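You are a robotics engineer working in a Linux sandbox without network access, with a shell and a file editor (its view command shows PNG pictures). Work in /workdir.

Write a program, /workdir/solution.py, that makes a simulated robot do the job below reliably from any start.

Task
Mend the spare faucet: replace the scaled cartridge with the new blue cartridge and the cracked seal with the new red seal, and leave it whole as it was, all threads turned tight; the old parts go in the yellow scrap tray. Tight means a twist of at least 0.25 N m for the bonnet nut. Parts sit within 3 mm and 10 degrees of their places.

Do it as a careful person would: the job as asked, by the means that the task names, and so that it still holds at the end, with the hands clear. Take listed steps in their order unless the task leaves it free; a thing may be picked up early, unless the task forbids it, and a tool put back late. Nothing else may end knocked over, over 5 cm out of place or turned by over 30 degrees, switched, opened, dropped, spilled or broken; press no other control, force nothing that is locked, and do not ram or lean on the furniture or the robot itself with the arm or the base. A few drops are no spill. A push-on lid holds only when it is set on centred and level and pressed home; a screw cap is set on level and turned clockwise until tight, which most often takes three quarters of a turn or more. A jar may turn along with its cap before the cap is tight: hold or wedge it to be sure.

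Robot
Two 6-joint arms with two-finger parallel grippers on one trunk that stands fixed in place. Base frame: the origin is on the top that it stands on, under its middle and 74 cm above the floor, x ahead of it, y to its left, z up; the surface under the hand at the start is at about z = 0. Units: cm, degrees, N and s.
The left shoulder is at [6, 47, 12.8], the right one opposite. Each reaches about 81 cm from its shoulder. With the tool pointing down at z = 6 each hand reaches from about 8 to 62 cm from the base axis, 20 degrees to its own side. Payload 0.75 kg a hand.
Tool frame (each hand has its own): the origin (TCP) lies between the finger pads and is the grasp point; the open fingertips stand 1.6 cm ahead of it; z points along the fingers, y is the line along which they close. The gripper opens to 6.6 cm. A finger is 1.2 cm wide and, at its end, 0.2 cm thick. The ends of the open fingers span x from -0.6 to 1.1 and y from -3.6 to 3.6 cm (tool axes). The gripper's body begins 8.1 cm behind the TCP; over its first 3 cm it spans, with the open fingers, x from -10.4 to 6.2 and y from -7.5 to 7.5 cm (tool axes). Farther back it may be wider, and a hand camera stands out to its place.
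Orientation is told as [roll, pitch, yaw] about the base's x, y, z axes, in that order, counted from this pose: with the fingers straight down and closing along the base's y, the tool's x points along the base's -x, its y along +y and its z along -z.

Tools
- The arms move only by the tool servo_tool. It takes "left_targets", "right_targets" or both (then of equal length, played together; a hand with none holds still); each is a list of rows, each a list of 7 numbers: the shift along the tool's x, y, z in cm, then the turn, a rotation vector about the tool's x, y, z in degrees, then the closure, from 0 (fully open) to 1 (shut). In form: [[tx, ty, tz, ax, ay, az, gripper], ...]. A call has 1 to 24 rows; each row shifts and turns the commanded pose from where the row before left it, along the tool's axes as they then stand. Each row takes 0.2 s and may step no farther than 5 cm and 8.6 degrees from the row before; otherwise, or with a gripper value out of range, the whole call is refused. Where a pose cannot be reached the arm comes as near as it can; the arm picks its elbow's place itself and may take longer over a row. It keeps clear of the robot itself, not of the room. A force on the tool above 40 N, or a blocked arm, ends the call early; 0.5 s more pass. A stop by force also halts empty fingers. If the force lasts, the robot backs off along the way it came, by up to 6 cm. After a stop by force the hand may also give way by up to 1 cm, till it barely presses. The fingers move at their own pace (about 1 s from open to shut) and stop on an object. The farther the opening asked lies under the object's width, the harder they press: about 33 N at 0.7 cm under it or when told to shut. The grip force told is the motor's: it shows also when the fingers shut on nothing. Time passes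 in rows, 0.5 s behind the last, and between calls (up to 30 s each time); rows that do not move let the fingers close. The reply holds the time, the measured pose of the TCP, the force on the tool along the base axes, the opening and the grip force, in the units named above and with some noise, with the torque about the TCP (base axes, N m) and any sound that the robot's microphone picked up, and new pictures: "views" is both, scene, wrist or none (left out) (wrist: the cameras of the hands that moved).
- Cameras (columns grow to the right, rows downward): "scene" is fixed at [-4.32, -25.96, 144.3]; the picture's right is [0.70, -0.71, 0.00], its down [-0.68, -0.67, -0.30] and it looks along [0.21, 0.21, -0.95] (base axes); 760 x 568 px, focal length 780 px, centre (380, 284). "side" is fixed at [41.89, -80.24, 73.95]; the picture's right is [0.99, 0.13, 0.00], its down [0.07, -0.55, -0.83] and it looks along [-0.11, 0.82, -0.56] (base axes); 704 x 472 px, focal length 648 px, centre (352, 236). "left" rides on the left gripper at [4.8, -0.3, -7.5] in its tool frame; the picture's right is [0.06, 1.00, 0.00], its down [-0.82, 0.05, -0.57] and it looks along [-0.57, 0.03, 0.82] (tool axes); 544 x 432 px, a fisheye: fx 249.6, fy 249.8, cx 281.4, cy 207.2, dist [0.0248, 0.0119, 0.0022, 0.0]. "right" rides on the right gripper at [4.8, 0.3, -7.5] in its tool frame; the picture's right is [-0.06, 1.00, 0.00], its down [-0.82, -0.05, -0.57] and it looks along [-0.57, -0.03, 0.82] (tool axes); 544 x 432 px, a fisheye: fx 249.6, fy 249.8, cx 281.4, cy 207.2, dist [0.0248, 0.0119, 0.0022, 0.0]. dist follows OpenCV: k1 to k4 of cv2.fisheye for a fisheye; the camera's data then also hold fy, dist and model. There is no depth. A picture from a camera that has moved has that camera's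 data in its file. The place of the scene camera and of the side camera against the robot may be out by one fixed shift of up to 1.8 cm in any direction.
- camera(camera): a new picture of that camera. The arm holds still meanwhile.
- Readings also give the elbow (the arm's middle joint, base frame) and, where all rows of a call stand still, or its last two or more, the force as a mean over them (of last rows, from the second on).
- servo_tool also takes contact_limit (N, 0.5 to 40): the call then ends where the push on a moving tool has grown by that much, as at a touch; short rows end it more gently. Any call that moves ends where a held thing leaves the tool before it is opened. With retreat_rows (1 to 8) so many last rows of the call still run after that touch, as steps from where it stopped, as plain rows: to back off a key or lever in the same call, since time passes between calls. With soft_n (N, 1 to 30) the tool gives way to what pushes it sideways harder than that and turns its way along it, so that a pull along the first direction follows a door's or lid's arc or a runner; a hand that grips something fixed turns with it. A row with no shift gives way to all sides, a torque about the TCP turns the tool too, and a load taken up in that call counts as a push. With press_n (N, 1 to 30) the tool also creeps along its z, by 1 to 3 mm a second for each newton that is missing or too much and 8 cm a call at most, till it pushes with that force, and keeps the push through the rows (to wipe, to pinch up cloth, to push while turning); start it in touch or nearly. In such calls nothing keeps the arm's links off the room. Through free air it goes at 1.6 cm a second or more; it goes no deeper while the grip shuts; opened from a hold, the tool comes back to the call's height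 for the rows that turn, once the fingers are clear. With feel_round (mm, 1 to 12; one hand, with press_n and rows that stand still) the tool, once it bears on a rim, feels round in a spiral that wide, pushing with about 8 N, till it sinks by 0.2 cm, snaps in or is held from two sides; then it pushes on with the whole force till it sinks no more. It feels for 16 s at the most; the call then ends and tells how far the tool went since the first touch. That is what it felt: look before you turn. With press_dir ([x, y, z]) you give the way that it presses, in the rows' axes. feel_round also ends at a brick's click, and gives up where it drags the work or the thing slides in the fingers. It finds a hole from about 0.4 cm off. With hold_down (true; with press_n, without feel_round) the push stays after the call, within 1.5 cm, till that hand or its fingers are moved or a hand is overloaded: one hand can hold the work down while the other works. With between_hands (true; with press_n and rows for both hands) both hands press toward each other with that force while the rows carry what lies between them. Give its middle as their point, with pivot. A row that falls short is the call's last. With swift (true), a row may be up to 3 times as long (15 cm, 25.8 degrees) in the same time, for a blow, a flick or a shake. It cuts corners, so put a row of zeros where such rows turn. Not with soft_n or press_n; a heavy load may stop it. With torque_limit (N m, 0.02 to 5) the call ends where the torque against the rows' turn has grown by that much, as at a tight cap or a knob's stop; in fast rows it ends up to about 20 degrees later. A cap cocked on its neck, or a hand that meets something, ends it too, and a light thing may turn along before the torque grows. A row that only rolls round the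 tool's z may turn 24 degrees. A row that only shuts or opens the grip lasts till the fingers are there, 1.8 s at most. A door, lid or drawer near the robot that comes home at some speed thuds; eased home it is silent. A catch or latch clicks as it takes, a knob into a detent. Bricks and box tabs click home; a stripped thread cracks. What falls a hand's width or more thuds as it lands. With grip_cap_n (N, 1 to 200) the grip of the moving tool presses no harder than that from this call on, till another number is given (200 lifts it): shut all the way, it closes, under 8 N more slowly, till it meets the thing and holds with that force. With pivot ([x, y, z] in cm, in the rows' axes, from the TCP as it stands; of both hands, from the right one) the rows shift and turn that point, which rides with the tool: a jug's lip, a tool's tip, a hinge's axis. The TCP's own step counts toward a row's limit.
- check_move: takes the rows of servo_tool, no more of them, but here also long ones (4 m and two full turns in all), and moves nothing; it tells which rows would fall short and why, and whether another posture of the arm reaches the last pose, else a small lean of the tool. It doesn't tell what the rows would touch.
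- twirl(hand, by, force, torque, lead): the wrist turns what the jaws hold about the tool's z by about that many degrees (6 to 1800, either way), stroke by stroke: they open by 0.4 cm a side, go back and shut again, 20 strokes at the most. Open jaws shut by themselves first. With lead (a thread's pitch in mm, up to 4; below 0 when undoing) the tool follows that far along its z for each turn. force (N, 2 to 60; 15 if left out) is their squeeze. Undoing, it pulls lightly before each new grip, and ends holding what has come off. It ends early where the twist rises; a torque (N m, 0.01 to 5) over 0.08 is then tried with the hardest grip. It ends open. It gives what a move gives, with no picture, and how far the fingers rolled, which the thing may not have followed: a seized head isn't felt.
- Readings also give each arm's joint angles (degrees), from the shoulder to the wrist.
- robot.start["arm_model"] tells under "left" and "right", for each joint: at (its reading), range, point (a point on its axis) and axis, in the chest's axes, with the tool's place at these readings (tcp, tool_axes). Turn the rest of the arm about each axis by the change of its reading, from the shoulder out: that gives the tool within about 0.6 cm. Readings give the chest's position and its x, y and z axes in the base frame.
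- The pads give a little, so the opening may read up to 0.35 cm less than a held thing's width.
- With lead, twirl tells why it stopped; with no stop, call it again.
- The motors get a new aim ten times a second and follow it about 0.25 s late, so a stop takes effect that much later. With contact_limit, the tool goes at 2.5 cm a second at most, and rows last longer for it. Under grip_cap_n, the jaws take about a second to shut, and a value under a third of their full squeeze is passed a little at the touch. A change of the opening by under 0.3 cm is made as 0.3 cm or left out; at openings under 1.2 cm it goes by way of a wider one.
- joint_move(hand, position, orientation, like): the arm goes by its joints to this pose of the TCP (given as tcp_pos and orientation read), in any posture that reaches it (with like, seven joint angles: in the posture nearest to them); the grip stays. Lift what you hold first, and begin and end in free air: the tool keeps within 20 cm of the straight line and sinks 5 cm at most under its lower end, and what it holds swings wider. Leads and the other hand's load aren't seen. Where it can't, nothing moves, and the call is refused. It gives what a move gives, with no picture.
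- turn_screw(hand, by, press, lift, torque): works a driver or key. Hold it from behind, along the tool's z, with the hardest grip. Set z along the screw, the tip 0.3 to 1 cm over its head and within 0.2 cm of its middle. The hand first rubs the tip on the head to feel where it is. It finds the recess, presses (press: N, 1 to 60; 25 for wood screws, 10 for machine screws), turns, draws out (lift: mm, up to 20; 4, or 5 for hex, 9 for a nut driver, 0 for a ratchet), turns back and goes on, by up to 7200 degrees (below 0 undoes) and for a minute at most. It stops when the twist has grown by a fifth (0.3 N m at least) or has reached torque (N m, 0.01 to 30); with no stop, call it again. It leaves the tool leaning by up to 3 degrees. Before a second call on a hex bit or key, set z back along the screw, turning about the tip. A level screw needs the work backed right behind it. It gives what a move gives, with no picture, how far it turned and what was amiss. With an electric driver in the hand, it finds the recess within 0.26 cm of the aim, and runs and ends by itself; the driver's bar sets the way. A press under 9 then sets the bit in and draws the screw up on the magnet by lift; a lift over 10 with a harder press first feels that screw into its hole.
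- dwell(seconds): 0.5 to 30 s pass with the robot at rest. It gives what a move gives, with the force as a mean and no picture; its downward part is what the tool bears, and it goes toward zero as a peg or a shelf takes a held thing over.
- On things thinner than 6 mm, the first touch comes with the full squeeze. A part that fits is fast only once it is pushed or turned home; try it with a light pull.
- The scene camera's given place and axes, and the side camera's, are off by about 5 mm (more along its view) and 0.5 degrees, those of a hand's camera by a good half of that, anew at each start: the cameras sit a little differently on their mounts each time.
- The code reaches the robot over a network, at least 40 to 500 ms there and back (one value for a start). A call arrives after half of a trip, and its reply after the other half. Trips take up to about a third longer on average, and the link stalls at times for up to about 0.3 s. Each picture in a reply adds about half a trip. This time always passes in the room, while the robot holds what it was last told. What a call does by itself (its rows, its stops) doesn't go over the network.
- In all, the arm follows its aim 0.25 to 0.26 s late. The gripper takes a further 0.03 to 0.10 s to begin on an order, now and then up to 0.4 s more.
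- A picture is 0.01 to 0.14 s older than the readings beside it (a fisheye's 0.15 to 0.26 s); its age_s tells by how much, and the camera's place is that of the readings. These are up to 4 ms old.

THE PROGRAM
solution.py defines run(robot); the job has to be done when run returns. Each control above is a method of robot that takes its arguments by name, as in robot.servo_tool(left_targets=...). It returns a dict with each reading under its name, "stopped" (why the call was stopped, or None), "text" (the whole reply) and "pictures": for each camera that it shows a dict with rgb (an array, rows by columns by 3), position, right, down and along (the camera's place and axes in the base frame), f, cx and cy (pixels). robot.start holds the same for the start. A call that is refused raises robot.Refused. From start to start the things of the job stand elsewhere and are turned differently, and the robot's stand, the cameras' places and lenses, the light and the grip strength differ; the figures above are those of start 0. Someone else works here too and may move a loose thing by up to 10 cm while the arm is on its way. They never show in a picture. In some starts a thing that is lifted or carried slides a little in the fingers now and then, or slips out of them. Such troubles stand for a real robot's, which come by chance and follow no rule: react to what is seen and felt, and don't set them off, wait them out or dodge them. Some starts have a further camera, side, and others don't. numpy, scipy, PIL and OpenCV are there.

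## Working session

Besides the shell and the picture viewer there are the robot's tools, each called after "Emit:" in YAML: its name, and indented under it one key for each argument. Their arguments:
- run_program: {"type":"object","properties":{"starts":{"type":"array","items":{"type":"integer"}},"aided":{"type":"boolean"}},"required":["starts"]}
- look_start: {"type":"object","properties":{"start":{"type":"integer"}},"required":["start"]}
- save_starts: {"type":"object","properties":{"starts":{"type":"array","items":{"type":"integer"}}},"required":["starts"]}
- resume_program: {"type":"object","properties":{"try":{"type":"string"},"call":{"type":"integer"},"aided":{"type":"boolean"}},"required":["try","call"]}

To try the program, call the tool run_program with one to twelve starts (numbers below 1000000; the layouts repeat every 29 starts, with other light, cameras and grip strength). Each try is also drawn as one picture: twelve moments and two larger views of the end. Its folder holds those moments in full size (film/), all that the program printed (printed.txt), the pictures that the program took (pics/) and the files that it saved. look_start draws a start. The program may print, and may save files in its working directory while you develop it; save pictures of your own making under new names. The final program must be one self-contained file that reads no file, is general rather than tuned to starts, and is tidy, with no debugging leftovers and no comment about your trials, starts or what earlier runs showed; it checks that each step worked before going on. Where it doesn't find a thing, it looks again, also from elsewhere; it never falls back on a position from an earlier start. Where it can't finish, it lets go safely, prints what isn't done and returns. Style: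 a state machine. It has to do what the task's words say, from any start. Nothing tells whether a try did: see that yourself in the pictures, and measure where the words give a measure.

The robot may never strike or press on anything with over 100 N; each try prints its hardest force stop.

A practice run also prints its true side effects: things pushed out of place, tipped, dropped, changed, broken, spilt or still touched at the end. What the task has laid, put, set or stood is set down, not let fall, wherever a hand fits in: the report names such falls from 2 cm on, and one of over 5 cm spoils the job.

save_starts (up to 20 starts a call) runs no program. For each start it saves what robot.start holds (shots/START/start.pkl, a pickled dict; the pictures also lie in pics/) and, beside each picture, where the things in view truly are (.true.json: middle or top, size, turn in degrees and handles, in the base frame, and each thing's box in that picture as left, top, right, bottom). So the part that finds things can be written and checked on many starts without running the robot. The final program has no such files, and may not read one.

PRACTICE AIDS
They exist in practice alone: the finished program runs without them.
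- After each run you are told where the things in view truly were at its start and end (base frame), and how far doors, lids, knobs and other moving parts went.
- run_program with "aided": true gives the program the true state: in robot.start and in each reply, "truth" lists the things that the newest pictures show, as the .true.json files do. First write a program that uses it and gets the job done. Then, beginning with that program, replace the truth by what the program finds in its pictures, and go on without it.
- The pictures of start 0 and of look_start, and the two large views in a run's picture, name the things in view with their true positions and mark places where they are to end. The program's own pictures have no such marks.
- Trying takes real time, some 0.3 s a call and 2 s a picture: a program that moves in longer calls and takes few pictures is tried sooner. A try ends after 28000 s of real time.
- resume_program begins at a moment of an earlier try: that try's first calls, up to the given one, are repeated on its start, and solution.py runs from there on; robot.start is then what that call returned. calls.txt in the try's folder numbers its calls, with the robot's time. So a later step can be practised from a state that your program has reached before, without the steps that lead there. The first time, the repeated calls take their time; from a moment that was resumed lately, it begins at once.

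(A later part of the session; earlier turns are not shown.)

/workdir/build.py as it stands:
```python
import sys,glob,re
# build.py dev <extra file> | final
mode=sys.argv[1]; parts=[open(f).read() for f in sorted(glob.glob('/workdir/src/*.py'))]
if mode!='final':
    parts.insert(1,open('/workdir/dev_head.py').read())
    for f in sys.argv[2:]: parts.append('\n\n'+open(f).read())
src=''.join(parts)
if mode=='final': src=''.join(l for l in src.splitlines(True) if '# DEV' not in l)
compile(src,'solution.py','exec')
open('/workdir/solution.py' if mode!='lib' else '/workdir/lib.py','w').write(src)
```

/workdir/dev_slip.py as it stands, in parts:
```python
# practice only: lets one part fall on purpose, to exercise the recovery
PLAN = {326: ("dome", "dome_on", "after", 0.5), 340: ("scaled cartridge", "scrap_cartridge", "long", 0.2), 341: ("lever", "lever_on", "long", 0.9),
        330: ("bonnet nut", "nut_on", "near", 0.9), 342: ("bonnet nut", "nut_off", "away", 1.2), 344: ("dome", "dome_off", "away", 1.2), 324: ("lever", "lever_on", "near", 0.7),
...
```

```bash
cd /workdir; sed -n 260,500p src/f_hand.py
```

```text
            if foot - cartridge.seat < 0.5 * (self.pose().p[2] - tool.p[2]) or share < 0.2:
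                return self.pull_off()
            self.sink(tool.plus(-0.2 * UP), 0.7)
            self.release("faucet")
            self.pinch_shift, seal.fell = self.pinch_shift + 0.12, False
        else:
            self.pinch_shift -= 0.09
        seal.where, seal.pose = None, bench.axis() @ stood
        raise Trouble("the %s does not come off alone" % seal.name)

    def carried(self):
        return self.pose() @ self.held.pose

    def raise_by(self, height, step=0.7):
        view = self.move(self.pose().plus(height * UP), step=step, look=True)
        self.bench.sight_held(view, self)
        return view

    def lift(self, height=3.0):
        """Lifts the loose part that was just taken. What lies under the spout is first drawn out sideways."""
        faucet = self.bench.faucet
        points, side = faucet.local(self.carried().place(self.held.points)), np.sign(faucet.local(self.pose().back(2).p)[1])
        if (inside(UNDER_SPOUT, points) & (points[:, 2] < UNDER_SPOUT[4])).any():
            way_out = UNDER_SPOUT[3] - (side * points[points[:, 0] > UNDER_SPOUT[0], 1]).min()
            self.move(self.pose().plus(side * way_out * faucet.R[:, 1] + 0.5 * UP), step=0.7)
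        self.raise_by(height)

    def pull_off(self):
        """Draws the held part straight up off the faucet."""
        self.raise_by(self.bench.top() + 1.0 - self.carried().p[2])
        note("pulled off", self)  # DEV

    def take_off(self, part):
        self.take(part, self.working_grasps(part)[0])
        self.pull_off()

    def release(self, where):
        """Opens the hand; the part stays on the faucet or loose."""
        part, pose, self.held = self.held, self.carried(), None
        part.where, part.pose = where, upright(z=self.bench.axis().local(pose.p)[2]) if where == "faucet" else pose
        self.grip(self.grasp.opening)

    def choose_place(self, spots, stance, grasps):
        """The best pose for the held part, in this stance on one of the spots, at which all these grasps can be made, or None.
        For want of room it may rest on the old seal."""
        part, bench = self.held, self.bench
        things = [cKDTree(bench.obstacles(but)[:, :2]) for but in (None, bench.old_seal)]
        others = np.array([bench.faucet.p] + [other.pose.p for other in bench.at("loose")])
        places, merits = [], []
        for p in spots:
            for swing in range(-150, 151, 30):
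                place = upright(*p, self.outward(p) + swing - (stance @ grasps[-1]).yaw) @ stance
                points = place.place(part.points)
                room, needed_room = (tree.query(points[:, :2])[0].min() for tree in things)
                on_table = not inside(BOARD, points, -0.6).any()
                if needed_room > 0.6 and (bench.in_tray(points).all() if bench.in_tray(p) else on_table or inside(BOARD, points, 0.3).all()):
                    places.append(place)
                    apart, far = level_length(others - p).min(), level_length(p - self.shoulder())
                    merits.append(0.5 * min(room, 2.0) + 0.04 * min(apart, 12) - 0.05 * max(far - 44, 0) - 2 * on_table - 4 * (room < 0.6))
        options = [[(self.off_ground(place @ grasp), grasp.opening) for grasp in grasps] for place in places]
        k = self.choose(options, merits=merits, spare=10)
        return None if k is None else places[k]

    def put(self, spots):
        """Sets the held part down on the best of the spots: as it should stand, or failing that as it is held."""
        part, bench = self.held, self.bench
        grasp = Grasp(part.pose.inverse(), self.held_width, self.grasp.opening)
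        stances = [part.stance(part.up), part.stance(self.carried().R[2]), part.standing(grasp.R @ attitude(0, 15)[2])]
        plans = [(stances[0], [grasp, wanted]) for wanted in part.wanted] + [(stance, [grasp]) for stance in stances]
        place = next(filter(None, (self.choose_place(spots, *plan) for plan in plans)), None)
        if place is None:
            raise Trouble("there is no room to set the %s down" % part.name)
        view = self.travel(self.eased((place @ grasp).plus(7 * UP)), look=True)
        bench.sight_held(view, self)
        if not part.pose.near(grasp.inverse(), 1.5, 12):
            raise Trouble("the %s has slid in the fingers" % part.name)
        if bench.in_tray(place.p):
            place = bench.tray.pose.inverse() @ place
            if not bench.sight_loose(view, bench.tray):
                raise Trouble("the tray is not where it was")
            place = bench.tray.pose @ place
        bench.snags.append(place.place(part.middle))
        tool = self.off_ground(place @ part.pose.inverse())
        self.move(tool.plus(0.9 * UP), step=2.0)
        self.settle(tool.plus(0.9 * UP), 0.25, 0.4, tries=2)
        part.fell, self.baulks = False, self.baulks + 1
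        if self.sink(tool.plus(-0.4 * UP), 0.65) > 1.1 and self.baulks < 3:
            part.fell = True
            raise Trouble("the %s does not come down on its spot" % part.name)
        self.baulks = 0
        note("down " + part.name, self)  # DEV
        bench.snags.pop()
        self.release("loose")
        part.pose = place.plus((part.pose.p - place.p) * [1, 1, 0])
        if not bench.sight_loose(self.move(self.pose().back(5), step=2.0, look=True), part, 0.3):
            part.where = None

    # ---- fitting

    def fitting(self, foot, outward=0.0):
        """The tool's pose that holds the part upright over the faucet's axis, with its foot at this height."""
        held = self.held.pose.inverse()
        if not -5 < np.degrees(np.arctan2(-held.R[2, 0], -held.R[2, 2])) < 48:
            raise Trouble("the %s has turned in the fingers" % self.held.name)
        place = rot_z(self.facing()) @ vec(outward, 0, foot)
        return self.bench.axis() @ upright(*place, 0 if self.held.symmetry else self.facing() - held.yaw) @ held

    def gone_in(self):
        """Tells by a new view whether the held part has gone into its place."""
        self.renew(self.look())
        foot = self.bench.axis().local(self.carried().p)
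        dbg("  foot", foot)  # DEV
        return foot[2] < self.held.sunk and level_length(foot) < 0.5

    def centre(self, foot, outward, tolerance):
        for tries_left in range(3, -1, -1):
            goal = self.fitting(foot, outward)
            miss = (goal @ self.held.pose).p - self.carried().p
            dbg("  centre", foot, -miss)  # DEV
            slack = tolerance + 0.2 * (tries_left == 0)
            if level_length(miss) < slack and abs(miss[2]) < 0.15 + 1.5 * slack:
                return
            if tries_left:
                self.settle(goal, 0.6 * tolerance, 0.1 + tolerance, tries=3)
                self.renew(self.look())
        raise Trouble("the %s does not come to rest over the faucet" % self.held.name)

    def come_over(self, outward=0.0):
        """Brings the held part in over the faucet, and down to just above where it has to enter."""
        entry, clear = self.held.entry, self.bench.top() + 1.2
        self.renew(self.travel(self.fitting(clear + 0.3, -4), look=True))
        self.settle(self.fitting(clear + 0.1, -4), 0.6, 0.4, tries=2)
        for foot in np.linspace(clear, entry + 1.1, 1 + int((clear - entry + 1.8) / 3.3)):
            self.renew(self.move(self.fitting(foot), step=1.2, look=True))
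            self.centre(foot, 0.0, 0.2)
        self.centre(entry + 0.45, outward, 0.08)

    def fit(self):
        """Lowers the held part onto the faucet till it has gone in, and lets it go there."""
        part = self.held
        self.come_over()
        self.swing(SHOULDER, -1.25, touching=True, contact_limit=22)
        note("nodded " + part.name, self)  # DEV
        self.sink(self.fitting(part.sunk - 0.9))
        note("sunk " + part.name, self)  # DEV
        for options in (dict(force=8), dict(force=12, feel_round=4), None):
            if self.gone_in():
                self.press(6)
                return self.release("faucet")
            if options:
                self.press(**options)
                note("pressed %s" % options, self)  # DEV
        raise Trouble("the %s does not go onto the faucet" % part.name)

    def slip_over(self):
        """Works the held seal over the cartridge's collar: its far side dips in first, and drawn inward it
        lets the near side follow. A squashed one is let go on the collar, to spring open over it."""
        seal, squashed = self.held, self.squashes()
        self.come_over(0.0 if squashed else 0.25)
        lift, inward = self.fitting(0).p[2], -rot_z(self.facing())[:, 0]
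        self.lower(lift + seal.entry - 0.1)
        note("hooked %s" % self.bench.axis().local(self.carried().p), self)  # DEV
        if not squashed:
            draw = self.arc(WRIST, (self.fitting(0, -0.4).p - self.pose().p) @ inward, inward)
            drop = self.arc(SHOULDER, lift + seal.sunk - self.pose(self.q + draw[-1]).p[2])
            self.follow(self.q + np.vstack([draw, draw[-1], draw[-1] + drop]), touching=True)
        note("lowered %s" % self.bench.axis().local(self.carried().p), self)  # DEV
        self.release("faucet")

    def tamp(self, part, opening, force):
        """Presses a part home from above with the fingertips. They give way outward under the load,
        the less so the more upright they are."""
        spot = rot_z(self.facing()) @ vec(-0.007 * force, 0, part.pose.p[2] + part.height)

        def touching(lean, height):
            R = attitude(self.facing(), lean)
            return self.bench.axis() @ Pose(spot + height * UP - R @ TIP, R)

        lean = next((lean for lean in range(0, 36, 4) if self.reaches(touching(lean, 1.5), 6)), 36)
        self.renew(self.move(self.pose().at_height(touching(lean, 1.5).p[2]), touching(lean, 1.2), step=1.5, look=True))
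        self.grip(opening, grip_cap_n=200)
        self.settle(touching(lean, 0.6), 0.12, 0.35)
        self.swing(SHOULDER, touching(lean, -0.2).p[2] - self.pose().p[2], contact_limit=22)
        self.press(force)
        note("tamped %s %d" % (part.name, force), self)  # DEV
        self.move(self.eased(self.pose().plus((1.5 + force / 12) * UP)), step=0.7)
        note("unloaded", self)  # DEV
        self.closure = 0.0

    def proud(self, part):
        """Backs off, and returns how far a part on the faucet stands above its seat."""
        view = self.over_faucet()
        foot, share = self.bench.gauge(view, part, part.seat, part.sunk + 0.6)
        if share < 0.27:
            foot, share = self.bench.gauge(view, part, part.seat, part.sunk + 0.6, slack=3.0)
        if share < 0.27:
            part.where, part.pose = None, self.bench.pose_of(part)
            raise Trouble("the %s is not seen on the faucet" % part.name)
        part.pose = upright(z=foot)
        return foot - part.seat

    # ---- turning the nut

    def above_nut(self):
        """Poses from which the hand comes down round the nut, straightening as it goes."""
        return [self.bench.axis() @ Pose(UP * z, attitude(self.facing(), lean)) for z, lean in ((18.5, 15), (15.0, 4), (12.6, 0))]

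    def enter_nut(self):
        self.closure = 1 - self.bench.nut.opening / FULL_OPEN
        self.renew(self.travel(self.above_nut()[0], look=True))
        self.move(*self.above_nut()[1:], step=1.5)

    def leave_nut(self):
        self.grip(self.bench.nut.opening)
        self.roll(0)
        self.move(*self.above_nut()[1::-1], step=1.5)

    def regrip_nut(self, angle):
        """Opens, rolls the wrist to the angle, centres it and grips anew; returns the height of the nut's foot."""
        nut = self.bench.nut
        if self.closure > 0.99:
            self.grip(nut.opening)
        if not self.roll(angle, look=True):
            raise Trouble("the hand does not roll freely round the nut")
        view = self.look(self.reply["pictures"][self.side])
        self.renew(view)
        foot, share = self.bench.gauge(view, nut, nut.pose.p[2], nut.pose.p[2])
        if share > 0.3:
            nut.pose = upright(z=foot)
        self.settle(Pose(self.above_nut()[2].p, attitude(self.pose().yaw)), 0.1, 0.3, tries=2)
        if abs(self.grip(0, grip_cap_n=200) + 0.1 - nut.width) > 0.5:
            raise Trouble("the nut is not between the fingers")
        note("regripped", self)  # DEV
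        return nut.pose.p[2]
```

```bash
cd /workdir; cat src/d_arm.py; cat dev_head.py dev_tail.py
```

```text
# ---------------------------------------------------------------- one arm

SHOULDER, ELBOW, WRIST = 1, 2, 4
JOINT_SETS = ([0, 0, 0, 1, 1, 1], [0, 1, 0, 1, 1, 1], [1, 0, 1, 1, 1, 1], [1, 1, 1, 1, 1, 1])
FINGERTIPS = grid([-0.2, 0.9], [-4.0, 4.0], [1.6])
HAND_CORNERS = vec([0.5, -6.0, -0.9], [0.5, 6.0, -0.9], [6.4, 0, -7.0], [-10.4, 0, -8.1])
HAND_BODY = grid([-10.4, 6.2], [-7.5, 7.5], [-8.1, -20])


def falls_short(text):
    return any(float(cm) > 1.0 or float(turn) > 3 for cm, turn in re.findall(r"short by ([\d.]+) cm and ([\d.]+) deg", text))


class Arm:
    """Moves one hand in the work frame. It keeps an estimate of how the true pose differs from
    the one read (an offset for each joint and one for the shoulder), renewed by the pictures."""
    FRICTION = np.radians([0.15, 0.78, 0.42, 0.2, 0.28, 0.28])  # how far a joint trails its aim
    STIFFNESS, SLACK_TORQUE = 14600, vec(80, 20)  # of shoulder and elbow, in N cm
    PLAY = np.radians([0.2, 0.3, 0.3, 0.7, 0.7, 1.2])
    FIRST_DOUBT = np.diag(np.r_[np.radians([1.0, 0.7, 0.7, 2.5, 2.5, 2.5]), 2.0, 2.0, 0.5] ** 2)
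    INWARD = 75  # how far the shoulder may swing toward the trunk

    def __init__(self, robot, side, frame, bench):
        self.robot, self.side, self.frame, self.bench = robot, side, frame, bench
        self.kin = Kinematics(robot.start, side)
        self.sign = 1 if side == "left" else -1
        self.easy = self.kin.limits + np.radians([4, -4])
        self.easy[0, 1], self.easy[2, 0], self.easy[4, 0] = np.radians([self.INWARD + 1, 15, 5])
        self.error, self.doubt, self.strain = np.zeros(9), self.FIRST_DOUBT, np.zeros(6)
        self.closure, self.grasp, self.held, self.held_width, self.heard = 0.0, None, None, 0.0, ""
        self.mounts, self.misses, self.baulks, self.pinch_shift = [], [], 0, 0.0
        self._read(robot.start)
        self.seen_at = self.q

    def _read(self, reply):
        self.reply = reply
        rough = np.radians(reply[self.side + "_joint angles"])[Kinematics.JOINTS]
        self.q = self.kin.inverse(read_pose(reply, self.side), rough)[0]
        self.width = reply[self.side + "_width"]

    def pose(self, q=None):
        return self.frame.inverse() @ self.kin.forward((self.q if q is None else q) + self.error[:6])[0].plus(self.error[6:])

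    def jacobian(self):
        J = self.kin.forward(self.q + self.error[:6])[1]
        return np.vstack([self.frame.R.T @ J[:3], self.frame.R.T @ J[3:]])

    def solve(self, pose, near):
        q, miss = self.kin.inverse((self.frame @ pose).plus(-self.error[6:]), near + self.error[:6])
        return q - self.error[:6], miss

    def shoulder(self):
        return self.frame.local(self.kin.points[1] + self.error[6:])

    def outward(self, p):
        """The heading from the shoulder to a point."""
        return bearing(p - self.shoulder())

    def rolled(self):
        """The wrist's roll, counted anticlockwise from above."""
        return self.sign * np.degrees(self.q[5])

    def twist(self, pose):
        """About how far the wrist is rolled in a pose."""
        return wrap(pose.yaw - self.outward(pose.back(20).p))

    def posture(self, pose):
        """Joint angles for a pose, with the elbow up and the wrist bent down, and by how much they miss it."""
        q = self.kin.home.copy()
        q[0] = self.kin.axes[0, 2] * np.radians(self.outward(pose.back(20).p) + self.frame.yaw)
        q[5] = self.sign * np.radians(self.twist(pose))
        return self.solve(pose, q)

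    def reaches(self, pose, spare=4):
        """Tells whether the arm takes the pose with so many degrees to spare in each joint."""
        q, miss = self.posture(pose)
        return miss < 0.05 and np.degrees(np.minimum(q - self.easy[:, 0], self.easy[:, 1] - q).min()) > spare

    def eased(self, pose):
        """The pose, leaned outward if the arm needs that to reach it."""
        across = rot_z(self.outward(pose.p)) @ vec(0, -1, 0)
        leaned = (Pose(pose.p, rot(np.radians(lean) * across) @ pose.R) for lean in (0, 7, 14, 22, 30))
        return next(filter(self.reaches, leaned), pose)

    def may_pass(self, poses):
        """Tells whether the joints can follow through these poses and the robot lets them."""
        try:
            self.path(poses, 4.0)
        except Trouble:
            return False
        last, q, rows = self.kin.forward(self.q)[0], self.q, []
        for pose in poses:
            q = self.solve(pose, q)[0]
            step = last.inverse() @ self.kin.forward(q)[0]
            rows.append([float(v) for v in (*step.p, *np.degrees(rot_vector(step.R)), self.closure)])
            last = last @ step
        text = self.robot.check_move(**{self.side + "_targets": rows})["text"]
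        NCALL[0] += 1; dbg("  check", poses[-1].p, text[:300])  # DEV
        return "short by" not in text

    # ---- moving

    def send(self, rows, **options):
        """One call of the servo; tells whether it ran to its end."""
        rows = [[float(v) for v in row] for row in rows]
        self._read(self.robot.servo_tool(**{self.side + "_targets": rows}, **options))
        self.strain[[SHOULDER, ELBOW]] = self.felt_strain()
        logged(self, rows, options)  # DEV
        self.heard += " ".join(line for line in self.reply["text"].splitlines() if line.startswith("heard"))
        part, stopped = self.held, self.reply["stopped"] or ""
        slack = self.closure < 1 and self.reply[self.side + "_grip_force"] < 0.7
        if part and (self.width < 0.4 * self.held_width or slack or "left the tool" in stopped):
            part.pose, part.where, self.held = self.pose() @ part.pose, None, None
            raise Trouble("the %s slipped from the hand" % part.name)
        return not stopped and not falls_short(self.reply["text"])

    def felt_strain(self):
        """How far the aims of shoulder and elbow lie past these joints, by the force reading."""
        tool, J = self.kin.forward(self.q)
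        levers = J[:3] + np.cross(J[3:].T, tool.back(20).p - tool.p).T
        return (self.SLACK_TORQUE - self.reply[self.side + "_wrist_force"] @ levers[:, [SHOULDER, ELBOW]]) / self.STIFFNESS

    def still(self, count):
        return [[0] * 6 + [self.closure]] * count

    def path(self, poses, step):
        """Joint angles along straight lines through the poses, one set for each row."""
        last, q, joints = self.pose(), self.q, []
        for pose in poses:
            change = pose.change_from(last)
            count = int(np.ceil(max(np.linalg.norm(change[:3]) / step, np.degrees(np.linalg.norm(change[3:])) / 7.5, 1)))
            for t in np.arange(1, count + 1) / count:
                q, miss = self.solve(last.changed(t * change), q)
                joints.append(q)
            beyond = np.abs(q - self.kin.limits.mean(1)) > np.ptp(self.kin.limits, axis=1) / 2
            if miss > 1.0 or beyond.any() or q[0] > max(np.radians(self.INWARD), self.q[0] + 0.01):
                raise Trouble("the %s hand does not reach %s" % (self.side, np.round(pose.p, 1)))
            last = pose
        return joints

    def follow(self, joints, look=False, touching=False, insist=False, **options):
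        """Runs through joint angles, aiming past each by what the joint's friction holds back; with `insist`, a joint
        that stuck gets more. A joint that is to stay is relieved of its strain. The strain that is left is reckoned
        from the aim, from the way each joint went and from the force."""
        start, last, lead, rows = self.q, self.q, np.zeros(6), []
        aim = self.kin.forward(self.q + self.strain)[0]
        for q in joints:
            moving, way = np.abs(q - last) > np.radians(0.04), np.sign(q - last)
            push = self.FRICTION + 0.5 * insist * np.clip(way * self.strain - self.FRICTION, 0, self.FRICTION)
            lead, last = np.where(moving, way * push, lead), np.where(moving, q, last)
            before, aim = aim, self.kin.forward(last + lead)[0]
            step = before.inverse() @ aim
            turn = rot_vector(step.R)
            parts = int(max(np.linalg.norm(step.p) / 4.95, np.degrees(np.linalg.norm(turn)) / 8.55)) + 1
            rows += [[*step.p @ rot(turn * k / parts) / parts, *np.degrees(turn / parts), self.closure] for k in range(parts)]
        rows += self.still(2 * look)
        self.strain = np.zeros(6)
        for k in range(0, len(rows), 24):
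            if not self.send(rows[k:k + 24], **options, **({"views": "wrist"} if look and k + 24 >= len(rows) else {})):
                return False
        aimed, went = last + lead - self.q, self.q - start
        far = np.abs(np.subtract(joints, start)).max(0) > np.radians(2.5)
        shown = np.where(far, lead, np.where(np.abs(went) > np.radians(0.1), np.sign(went) * self.FRICTION, aimed))
        shown = aimed.copy() if touching else np.clip(shown, -1.5 * self.FRICTION, 1.5 * self.FRICTION)
        shown[[SHOULDER, ELBOW]] = self.felt_strain()
        self.strain = np.where(far.any() and not touching, shown, (aimed + shown) / 2)
        return True

    def unload(self):
        """Stops the hand from bearing on what it touches."""
        if np.any(np.abs(self.strain) > 1.3 * self.FRICTION):
            self.follow([self.q])

    def move(self, *poses, step=4.0, look=False):
        """Goes through the poses; with `look` it returns a view from the last one."""
        for _ in range(2):
            if self.follow(self.path(poses, step), look):
                return self.look(self.reply["pictures"][self.side]) if look else None
            if "left the tool" not in (self.reply["stopped"] or ""):
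                break
        raise Trouble("the %s hand was held up on its way" % self.side)

    def route(self, goal):
        """Poses that lead up over all that stands in the way, across with the joints turning evenly, and down."""
        now, things = self.pose(), self.bench.obstacles()
        load = np.vstack([FINGERTIPS, HAND_CORNERS] + ([self.held.pose.place(self.held.points)] if self.held else []))
        way = np.vstack([np.linspace(now.p, goal.p, 8)] + [self.pose(q).p for q in np.linspace(self.q, self.posture(goal)[0], 12)])
        top = things[level_length(things[:, None] - way).min(1) < 13, 2].max(initial=6) + 0.8

        def lifted(pose):
            height = top - (load @ pose.R[2]).min()
            return self.eased(pose.at_height(height)) if height > pose.p[2] + 0.2 else pose

        first, last = lifted(now), lifted(goal)
        start, end = self.solve(first, self.q)[0], self.posture(last)[0]
        count = int((np.degrees(np.abs(end - start)) / [20, 30, 30, 40, 40, 60]).max()) + 1
        across = [lifted(self.pose(q)) for q in np.linspace(start, end, count + 1)[1:-1]]
        return [first] * (first is not now) + across + [last] * (last is not goal) + [goal]

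    def travel(self, goal, look=False):
        return self.move(*self.route(goal), look=look)

    def rest(self):
        """Withdraws to the arm's own side."""
        now = self.frame @ self.pose()
        if now.p[1] * self.sign < 38 or now.p[2] < 22:
            self.travel(self.frame.inverse() @ Pose(vec(24, 42 * self.sign, 26), attitude(0)))

    def settle(self, pose, tolerance=0.07, depth=0.15, tries=4):
        """Corrects the pose by small steps, with as few of the large joints as will do, since these stick most."""
        scale = vec(tolerance, tolerance, depth, *np.radians([1.0, 1.0, 1.2]))
        for k in range(tries):
            miss, J = pose.change_from(self.pose()) / scale, self.jacobian() / scale[:, None]
            dbg("  settle", miss[:3] * scale[:3], np.degrees(miss[3:] * scale[3:]))  # DEV
            if np.abs(miss).max() <= 1:
                break
            for joints in JOINT_SETS:
                step = np.linalg.lstsq(J * joints, miss, rcond=None)[0]
                if np.abs(J @ step - miss).max() < 0.7:
                    break
            if not self.follow([self.q + step], insist=k > 0):
                raise Trouble("the %s hand was held up" % self.side)
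        dbg("  settled", pose.p - self.pose().p)  # DEV

    def arc(self, joint, distance, way=UP):
        """The steps by which one joint alone goes a distance along `way`. At the faucet's height the shoulder takes
        the hand straight up or down; the wrist, which is the finest, takes a leaning hand inward as it sinks."""
        step = np.eye(6)[joint] * distance / (way @ self.jacobian()[:3, joint])
        return np.outer(np.linspace(0, 1, 2 + int(abs(distance) / 0.35))[1:], step)

    def swing(self, joint, distance, **options):
        self.follow(self.q + self.arc(joint, distance), **options)

    def lower(self, z):
        """Sinks to a height by short swings of the shoulder."""
        for k in range(7):
            above = self.pose().p[2] - z
            dbg("  lower", self.pose().p, "%.2f" % above)  # DEV
            if above < 0.1:
                break
            self.swing(SHOULDER, -min(above - 0.03, 0.3), insist=k > 0)

    def sink(self, pose, stride=0.9, unload=True):
        """Goes down to the pose in short stages, or till something holds the hand up; returns how far it stays above."""
        for _ in range(14):
            before = self.pose().p[2]
            stage = max(pose.p[2], before - stride)
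            if before - stage < 0.08:
                break
            self.follow(self.path([pose.at_height(stage)], 0.35), touching=True, contact_limit=22)
            dbg("  sink", pose.at_height(stage).p - self.pose().p)  # DEV
            if before - self.pose().p[2] < 0.4 * (before - stage):
                break
        if unload:
            self.unload()
        return self.pose().p[2] - pose.p[2]

    def press(self, force, **options):
        self.send(self.still(7), press_n=force, press_dir=[float(v) for v in -UP @ self.pose().R], **options)

    def grip(self, width, **options):
        self.closure = float(np.clip(1 - width / FULL_OPEN, 0, 1))
        self.send(self.still(1), **options)
        return self.width

    def squashes(self):
        """Tells whether what the hand holds has given way to the grip."""
        return self.held.solid is SEAL and self.width < 0.92 * self.grasp.width

    def roll(self, angle, rows=1, look=False, **options):
        """Rolls the wrist to an angle; tells whether it got there."""
        turn = self.rolled() - angle
        rows = max(rows, int(abs(turn) / 23.9) + 1)
        shown = {"views": "wrist"} if look else {}
        return self.send([[0, 0, 0, 0, 0, turn / rows, self.closure]] * rows + self.still(2 * look), **options, **shown)

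    # ---- seeing

    def look(self, picture=None):
        """A view posed in the work frame, whose landmarks have renewed the arm's error and the faucet's place."""
        if picture is None:
            reply = self.robot.camera(camera=self.side)
            logged_picture(self, reply)  # DEV
            picture = reply["pictures"][self.side]
        view = View(picture)
        given = read_pose(self.reply, self.side).inverse() @ view.pose
        if self.held is None and len(self.mounts) < 7 and self.width > 3:
            position, quality = fit_mount(view.posed(given), self.width)
            self.mounts += [position] * int(quality > 0.3 or not self.mounts)
            self.mount = Pose(np.median(self.mounts, 0), given.R)
            dbg("  mount", self.side, position, round(quality, 2), self.width)  # DEV
        view.mask_hand(self.mount, self.width)
        travel = np.abs(self.q - self.seen_at)
        drift = np.r_[0.6 * np.minimum(travel, self.PLAY) + np.radians(0.03), [0.01 + 0.05 * travel[:3].max()] * 3]
        self.doubt, self.seen_at = self.doubt + np.diag(drift ** 2), self.q
        view.pose = self.pose() @ self.mount
        view.marks = self._use_landmarks(view) if view.pose.p[2] > 14 else np.zeros(3)
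        view.pose = self.pose() @ self.mount
        logged_look(self, view, picture)  # DEV
        return view

    def _use_landmarks(self, view):
        """Where too few landmarks fit, the error is sought afresh. Returns how many of each kind were used."""
        J, hand = self.jacobian(), self.pose()
        A = np.block([[J[:3] + np.cross(J[3:].T, view.pose.p - hand.p).T, self.frame.R.T], [J[3:], np.zeros((3, 3))]])
        cover = self.bench.loose_bulk() + (self.held.bulk(hand) if self.held else Solid())
        fit = fit_landmarks(view, A @ self.doubt @ A.T, self.bench.faucet, cover)
        if fit.marks.sum() < 0.6 * fit.expected:
            afresh = fit_landmarks(view, A @ (self.doubt + 2 * self.FIRST_DOUBT) @ A.T, self.bench.faucet, cover)
            dbg("  AFRESH", fit.marks, fit.expected, afresh.marks, afresh.expected)  # DEV
            if afresh.marks[0] > 50 and afresh.marks.sum() > max(90, 0.75 * afresh.expected):
                fit, self.doubt = afresh, self.doubt + 2 * self.FIRST_DOUBT
        spread, change, marks = A @ self.doubt @ A.T, fit.camera.change_from(view.pose), fit.marks
        surprise = change @ np.linalg.solve(spread + np.diag(np.r_[[0.1] * 3, np.radians([0.3] * 3)] ** 2), change)
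        dbg("  marks", self.side, marks, "change", change[:3], np.degrees(change[3:]), "of", fit.expected, "surprise %.1f" % surprise)  # DEV
        if marks.sum() < 30:
            return np.zeros(3)
        if surprise > 25:
            self.doubt = self.doubt + np.diag(np.r_[self.PLAY, 0.1, 0.1, 0.1] ** 2)
            return np.zeros(3)
        self.error = self.error + self.doubt @ A.T @ np.linalg.solve(spread, change)
        self.doubt = np.linalg.inv(np.linalg.inv(self.doubt) + A.T @ fit.told @ A)
        if marks[1:].sum() > 20:
            self.bench.faucet = fit.faucet
        return marks
import pickle, time, traceback, sys, os, builtins  # DEV
LOG, DBG, NCALL, TRUE, FRAME = [], [], [0], {}, [np.zeros(3)]  # DEV
np.set_printoptions(precision=2, suppress=True, linewidth=220)  # DEV
START = int(os.getcwd().split("start")[-1].split("_")[0]) if "runs" in os.getcwd() else 0  # DEV
def dbg(*a):  # DEV
    if not DBG: DBG.append(open("dbg.txt", "w") if "runs" in os.getcwd() else sys.stdout)  # DEV
    builtins.print(*a, file=DBG[0], flush=True)  # DEV
def learn(r):  # DEV
    things = [t for t in r.get("truth") or [] if "centre" in t]  # DEV
    if not TRUE and things: FRAME[0] = np.array([*[t for t in things if t["name"] == "faucet dome"][0]["centre"][:2], 0.0])  # DEV
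    for t in TRUE.values(): t["new"] = False  # DEV
    for t in things: TRUE[t["name"]] = dict(t, c=np.array(t["centre"]) - FRAME[0], new=True)  # DEV
def truth_faucet():  # DEV
    b = TRUE.get("spare faucet body")  # DEV
    return "T %s %d" % ((b["c"] + rot_z(b["yaw"] + 90) @ [1.5, 0, 0])[:2], b["yaw"] + 90) if b else ""  # DEV
def truth_part(part):  # DEV
    key = {"new cartridge": "blue cart", "new seal": "red seal"}.get(part.name, part.name)  # DEV
    for n, t in TRUE.items():  # DEV
        if key in n:  # DEV
            p = t["c"] - rot_z(t["yaw"] + 90) @ [0.15 * ("cart" in n) - 3.15 * ("lever" in n), 0, 0]; p[2] = t["foot_top_z"][0]  # DEV
            return "T%s %s %d/%d" % ("" if t["new"] else "(old)", p, wrap(t["yaw"] + 90), t["tilt"])  # DEV
    return ""  # DEV
def logged(arm, rows, options):  # DEV
    r = arm.reply; NCALL[0] += 1  # DEV
    if r.get("pictures"): learn(r)  # DEV
    LOG.append(("call", arm.side, rows, options, {k: v for k, v in r.items() if k != "pictures"}, tuple(arm.pose())))  # DEV
    text = [l[:170] for l in r["text"].split("\n") if ("out of reach" in l or not l.startswith(("left_", "right_", "chest", "t:", "stops so far", "left joints", "right joints")))]  # DEV
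    if text: dbg("   TEXT #%d" % NCALL[0], text)  # DEV
def logged_picture(arm, r):  # DEV
    NCALL[0] += 1; learn(r); return r  # DEV
def logged_look(arm, view, picture):  # DEV
    b = arm.bench  # DEV
    LOG.append(("look", arm.side, picture, dict(n=NCALL[0], t=arm.reply["t"], w=arm.width, camera=tuple(view.pose), mount=tuple(arm.mount), faucet=tuple(b.faucet), marks=view.marks, truth=copy.deepcopy(TRUE), parts={p.name: (p.where, p.pose and tuple(p.pose)) for p in b.parts})))  # DEV
def note(tag, arm):  # DEV
    pose = arm.pose(); r = arm.reply; s = arm.side  # DEV
    dbg("==", tag, "t", r["t"], "#%d" % NCALL[0], s[0], pose.p, "h%d l%d" % (pose.yaw, 180 - pose.tilt), "w", arm.width, "F", r[s + "_wrist_force"], r[s + "_ft_torque"][2])  # DEV
    LOG.append(("note", tag))  # DEV
def dump(robot):  # DEV
    pickle.dump((robot.start, LOG), open("log.pkl", "wb"))  # DEV
def entered(job, state):
    dbg("######", state, job.visits[state], "t", max([h.reply["t"] for h in job.hands.values()], default=0), "#%d" % NCALL[0])
    LOG.append(("note", "state " + state))
_run = run
def run(robot):
    learn(robot.start)
    try:
        _run(robot)
    except Exception:
        dbg(traceback.format_exc()); print(traceback.format_exc()[-200:])
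    dump(robot)
```

```bash
cd /workdir; python3 - <<'E'
import re
s=open('dev_slip.py').read()
a=s.index('PLAN = {'); b=s.index('NOW = {')
s=s[:a]+'''PLAN = {338: ("lever", "lever_off", "away", 2.5), 341: ("lever", "lever_on", "long", 0.9), 344: ("dome", "dome_off", "away", 1.2),
        340: ("scaled cartridge", "scrap_cartridge", "long", 0.2), 334: ("new cartridge", "fit_cartridge", "long", 0.8), 347: ("dome", "dome_on", "long", 0.7),
        326: ("cracked seal", "scrap_seal", "first", 1.0), 330: ("bonnet nut", "nut_off", "first", 1.0), 342: ("bonnet nut", "nut_on", "long", 0.7),
        324: ("lever", "lever_off", "first", 1.0), 337: ("new seal", "fit_seal", "long", 0.7), 345: ("scaled cartridge", "scrap_cartridge", "first", 1.0)}
'''+s[b:]
s=s.replace('> 1150','> 1000')
open('dev_slip.py','w').write(s)
E
python3 build.py dev dev_tail.py dev_slip.py && tail -45 solution.py | head -12
```

```text
    learn(robot.start)
    try:
        _run(robot)
    except Exception:
        dbg(traceback.format_exc()); print(traceback.format_exc()[-200:])
    dump(robot)


# practice only: lets one part fall on purpose, to exercise the recovery
PLAN = {338: ("lever", "lever_off", "away", 2.5), 341: ("lever", "lever_on", "long", 0.9), 344: ("dome", "dome_off", "away", 1.2),
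        340: ("scaled cartridge", "scrap_cartridge", "long", 0.2), 334: ("new cartridge", "fit_cartridge", "long", 0.8), 347: ("dome", "dome_on", "long", 0.7),
        326: ("cracked seal", "scrap_seal", "first", 1.0), 330: ("bonnet nut", "nut_off", "first", 1.0), 342: ("bonnet nut", "nut_on", "long", 0.7),
```

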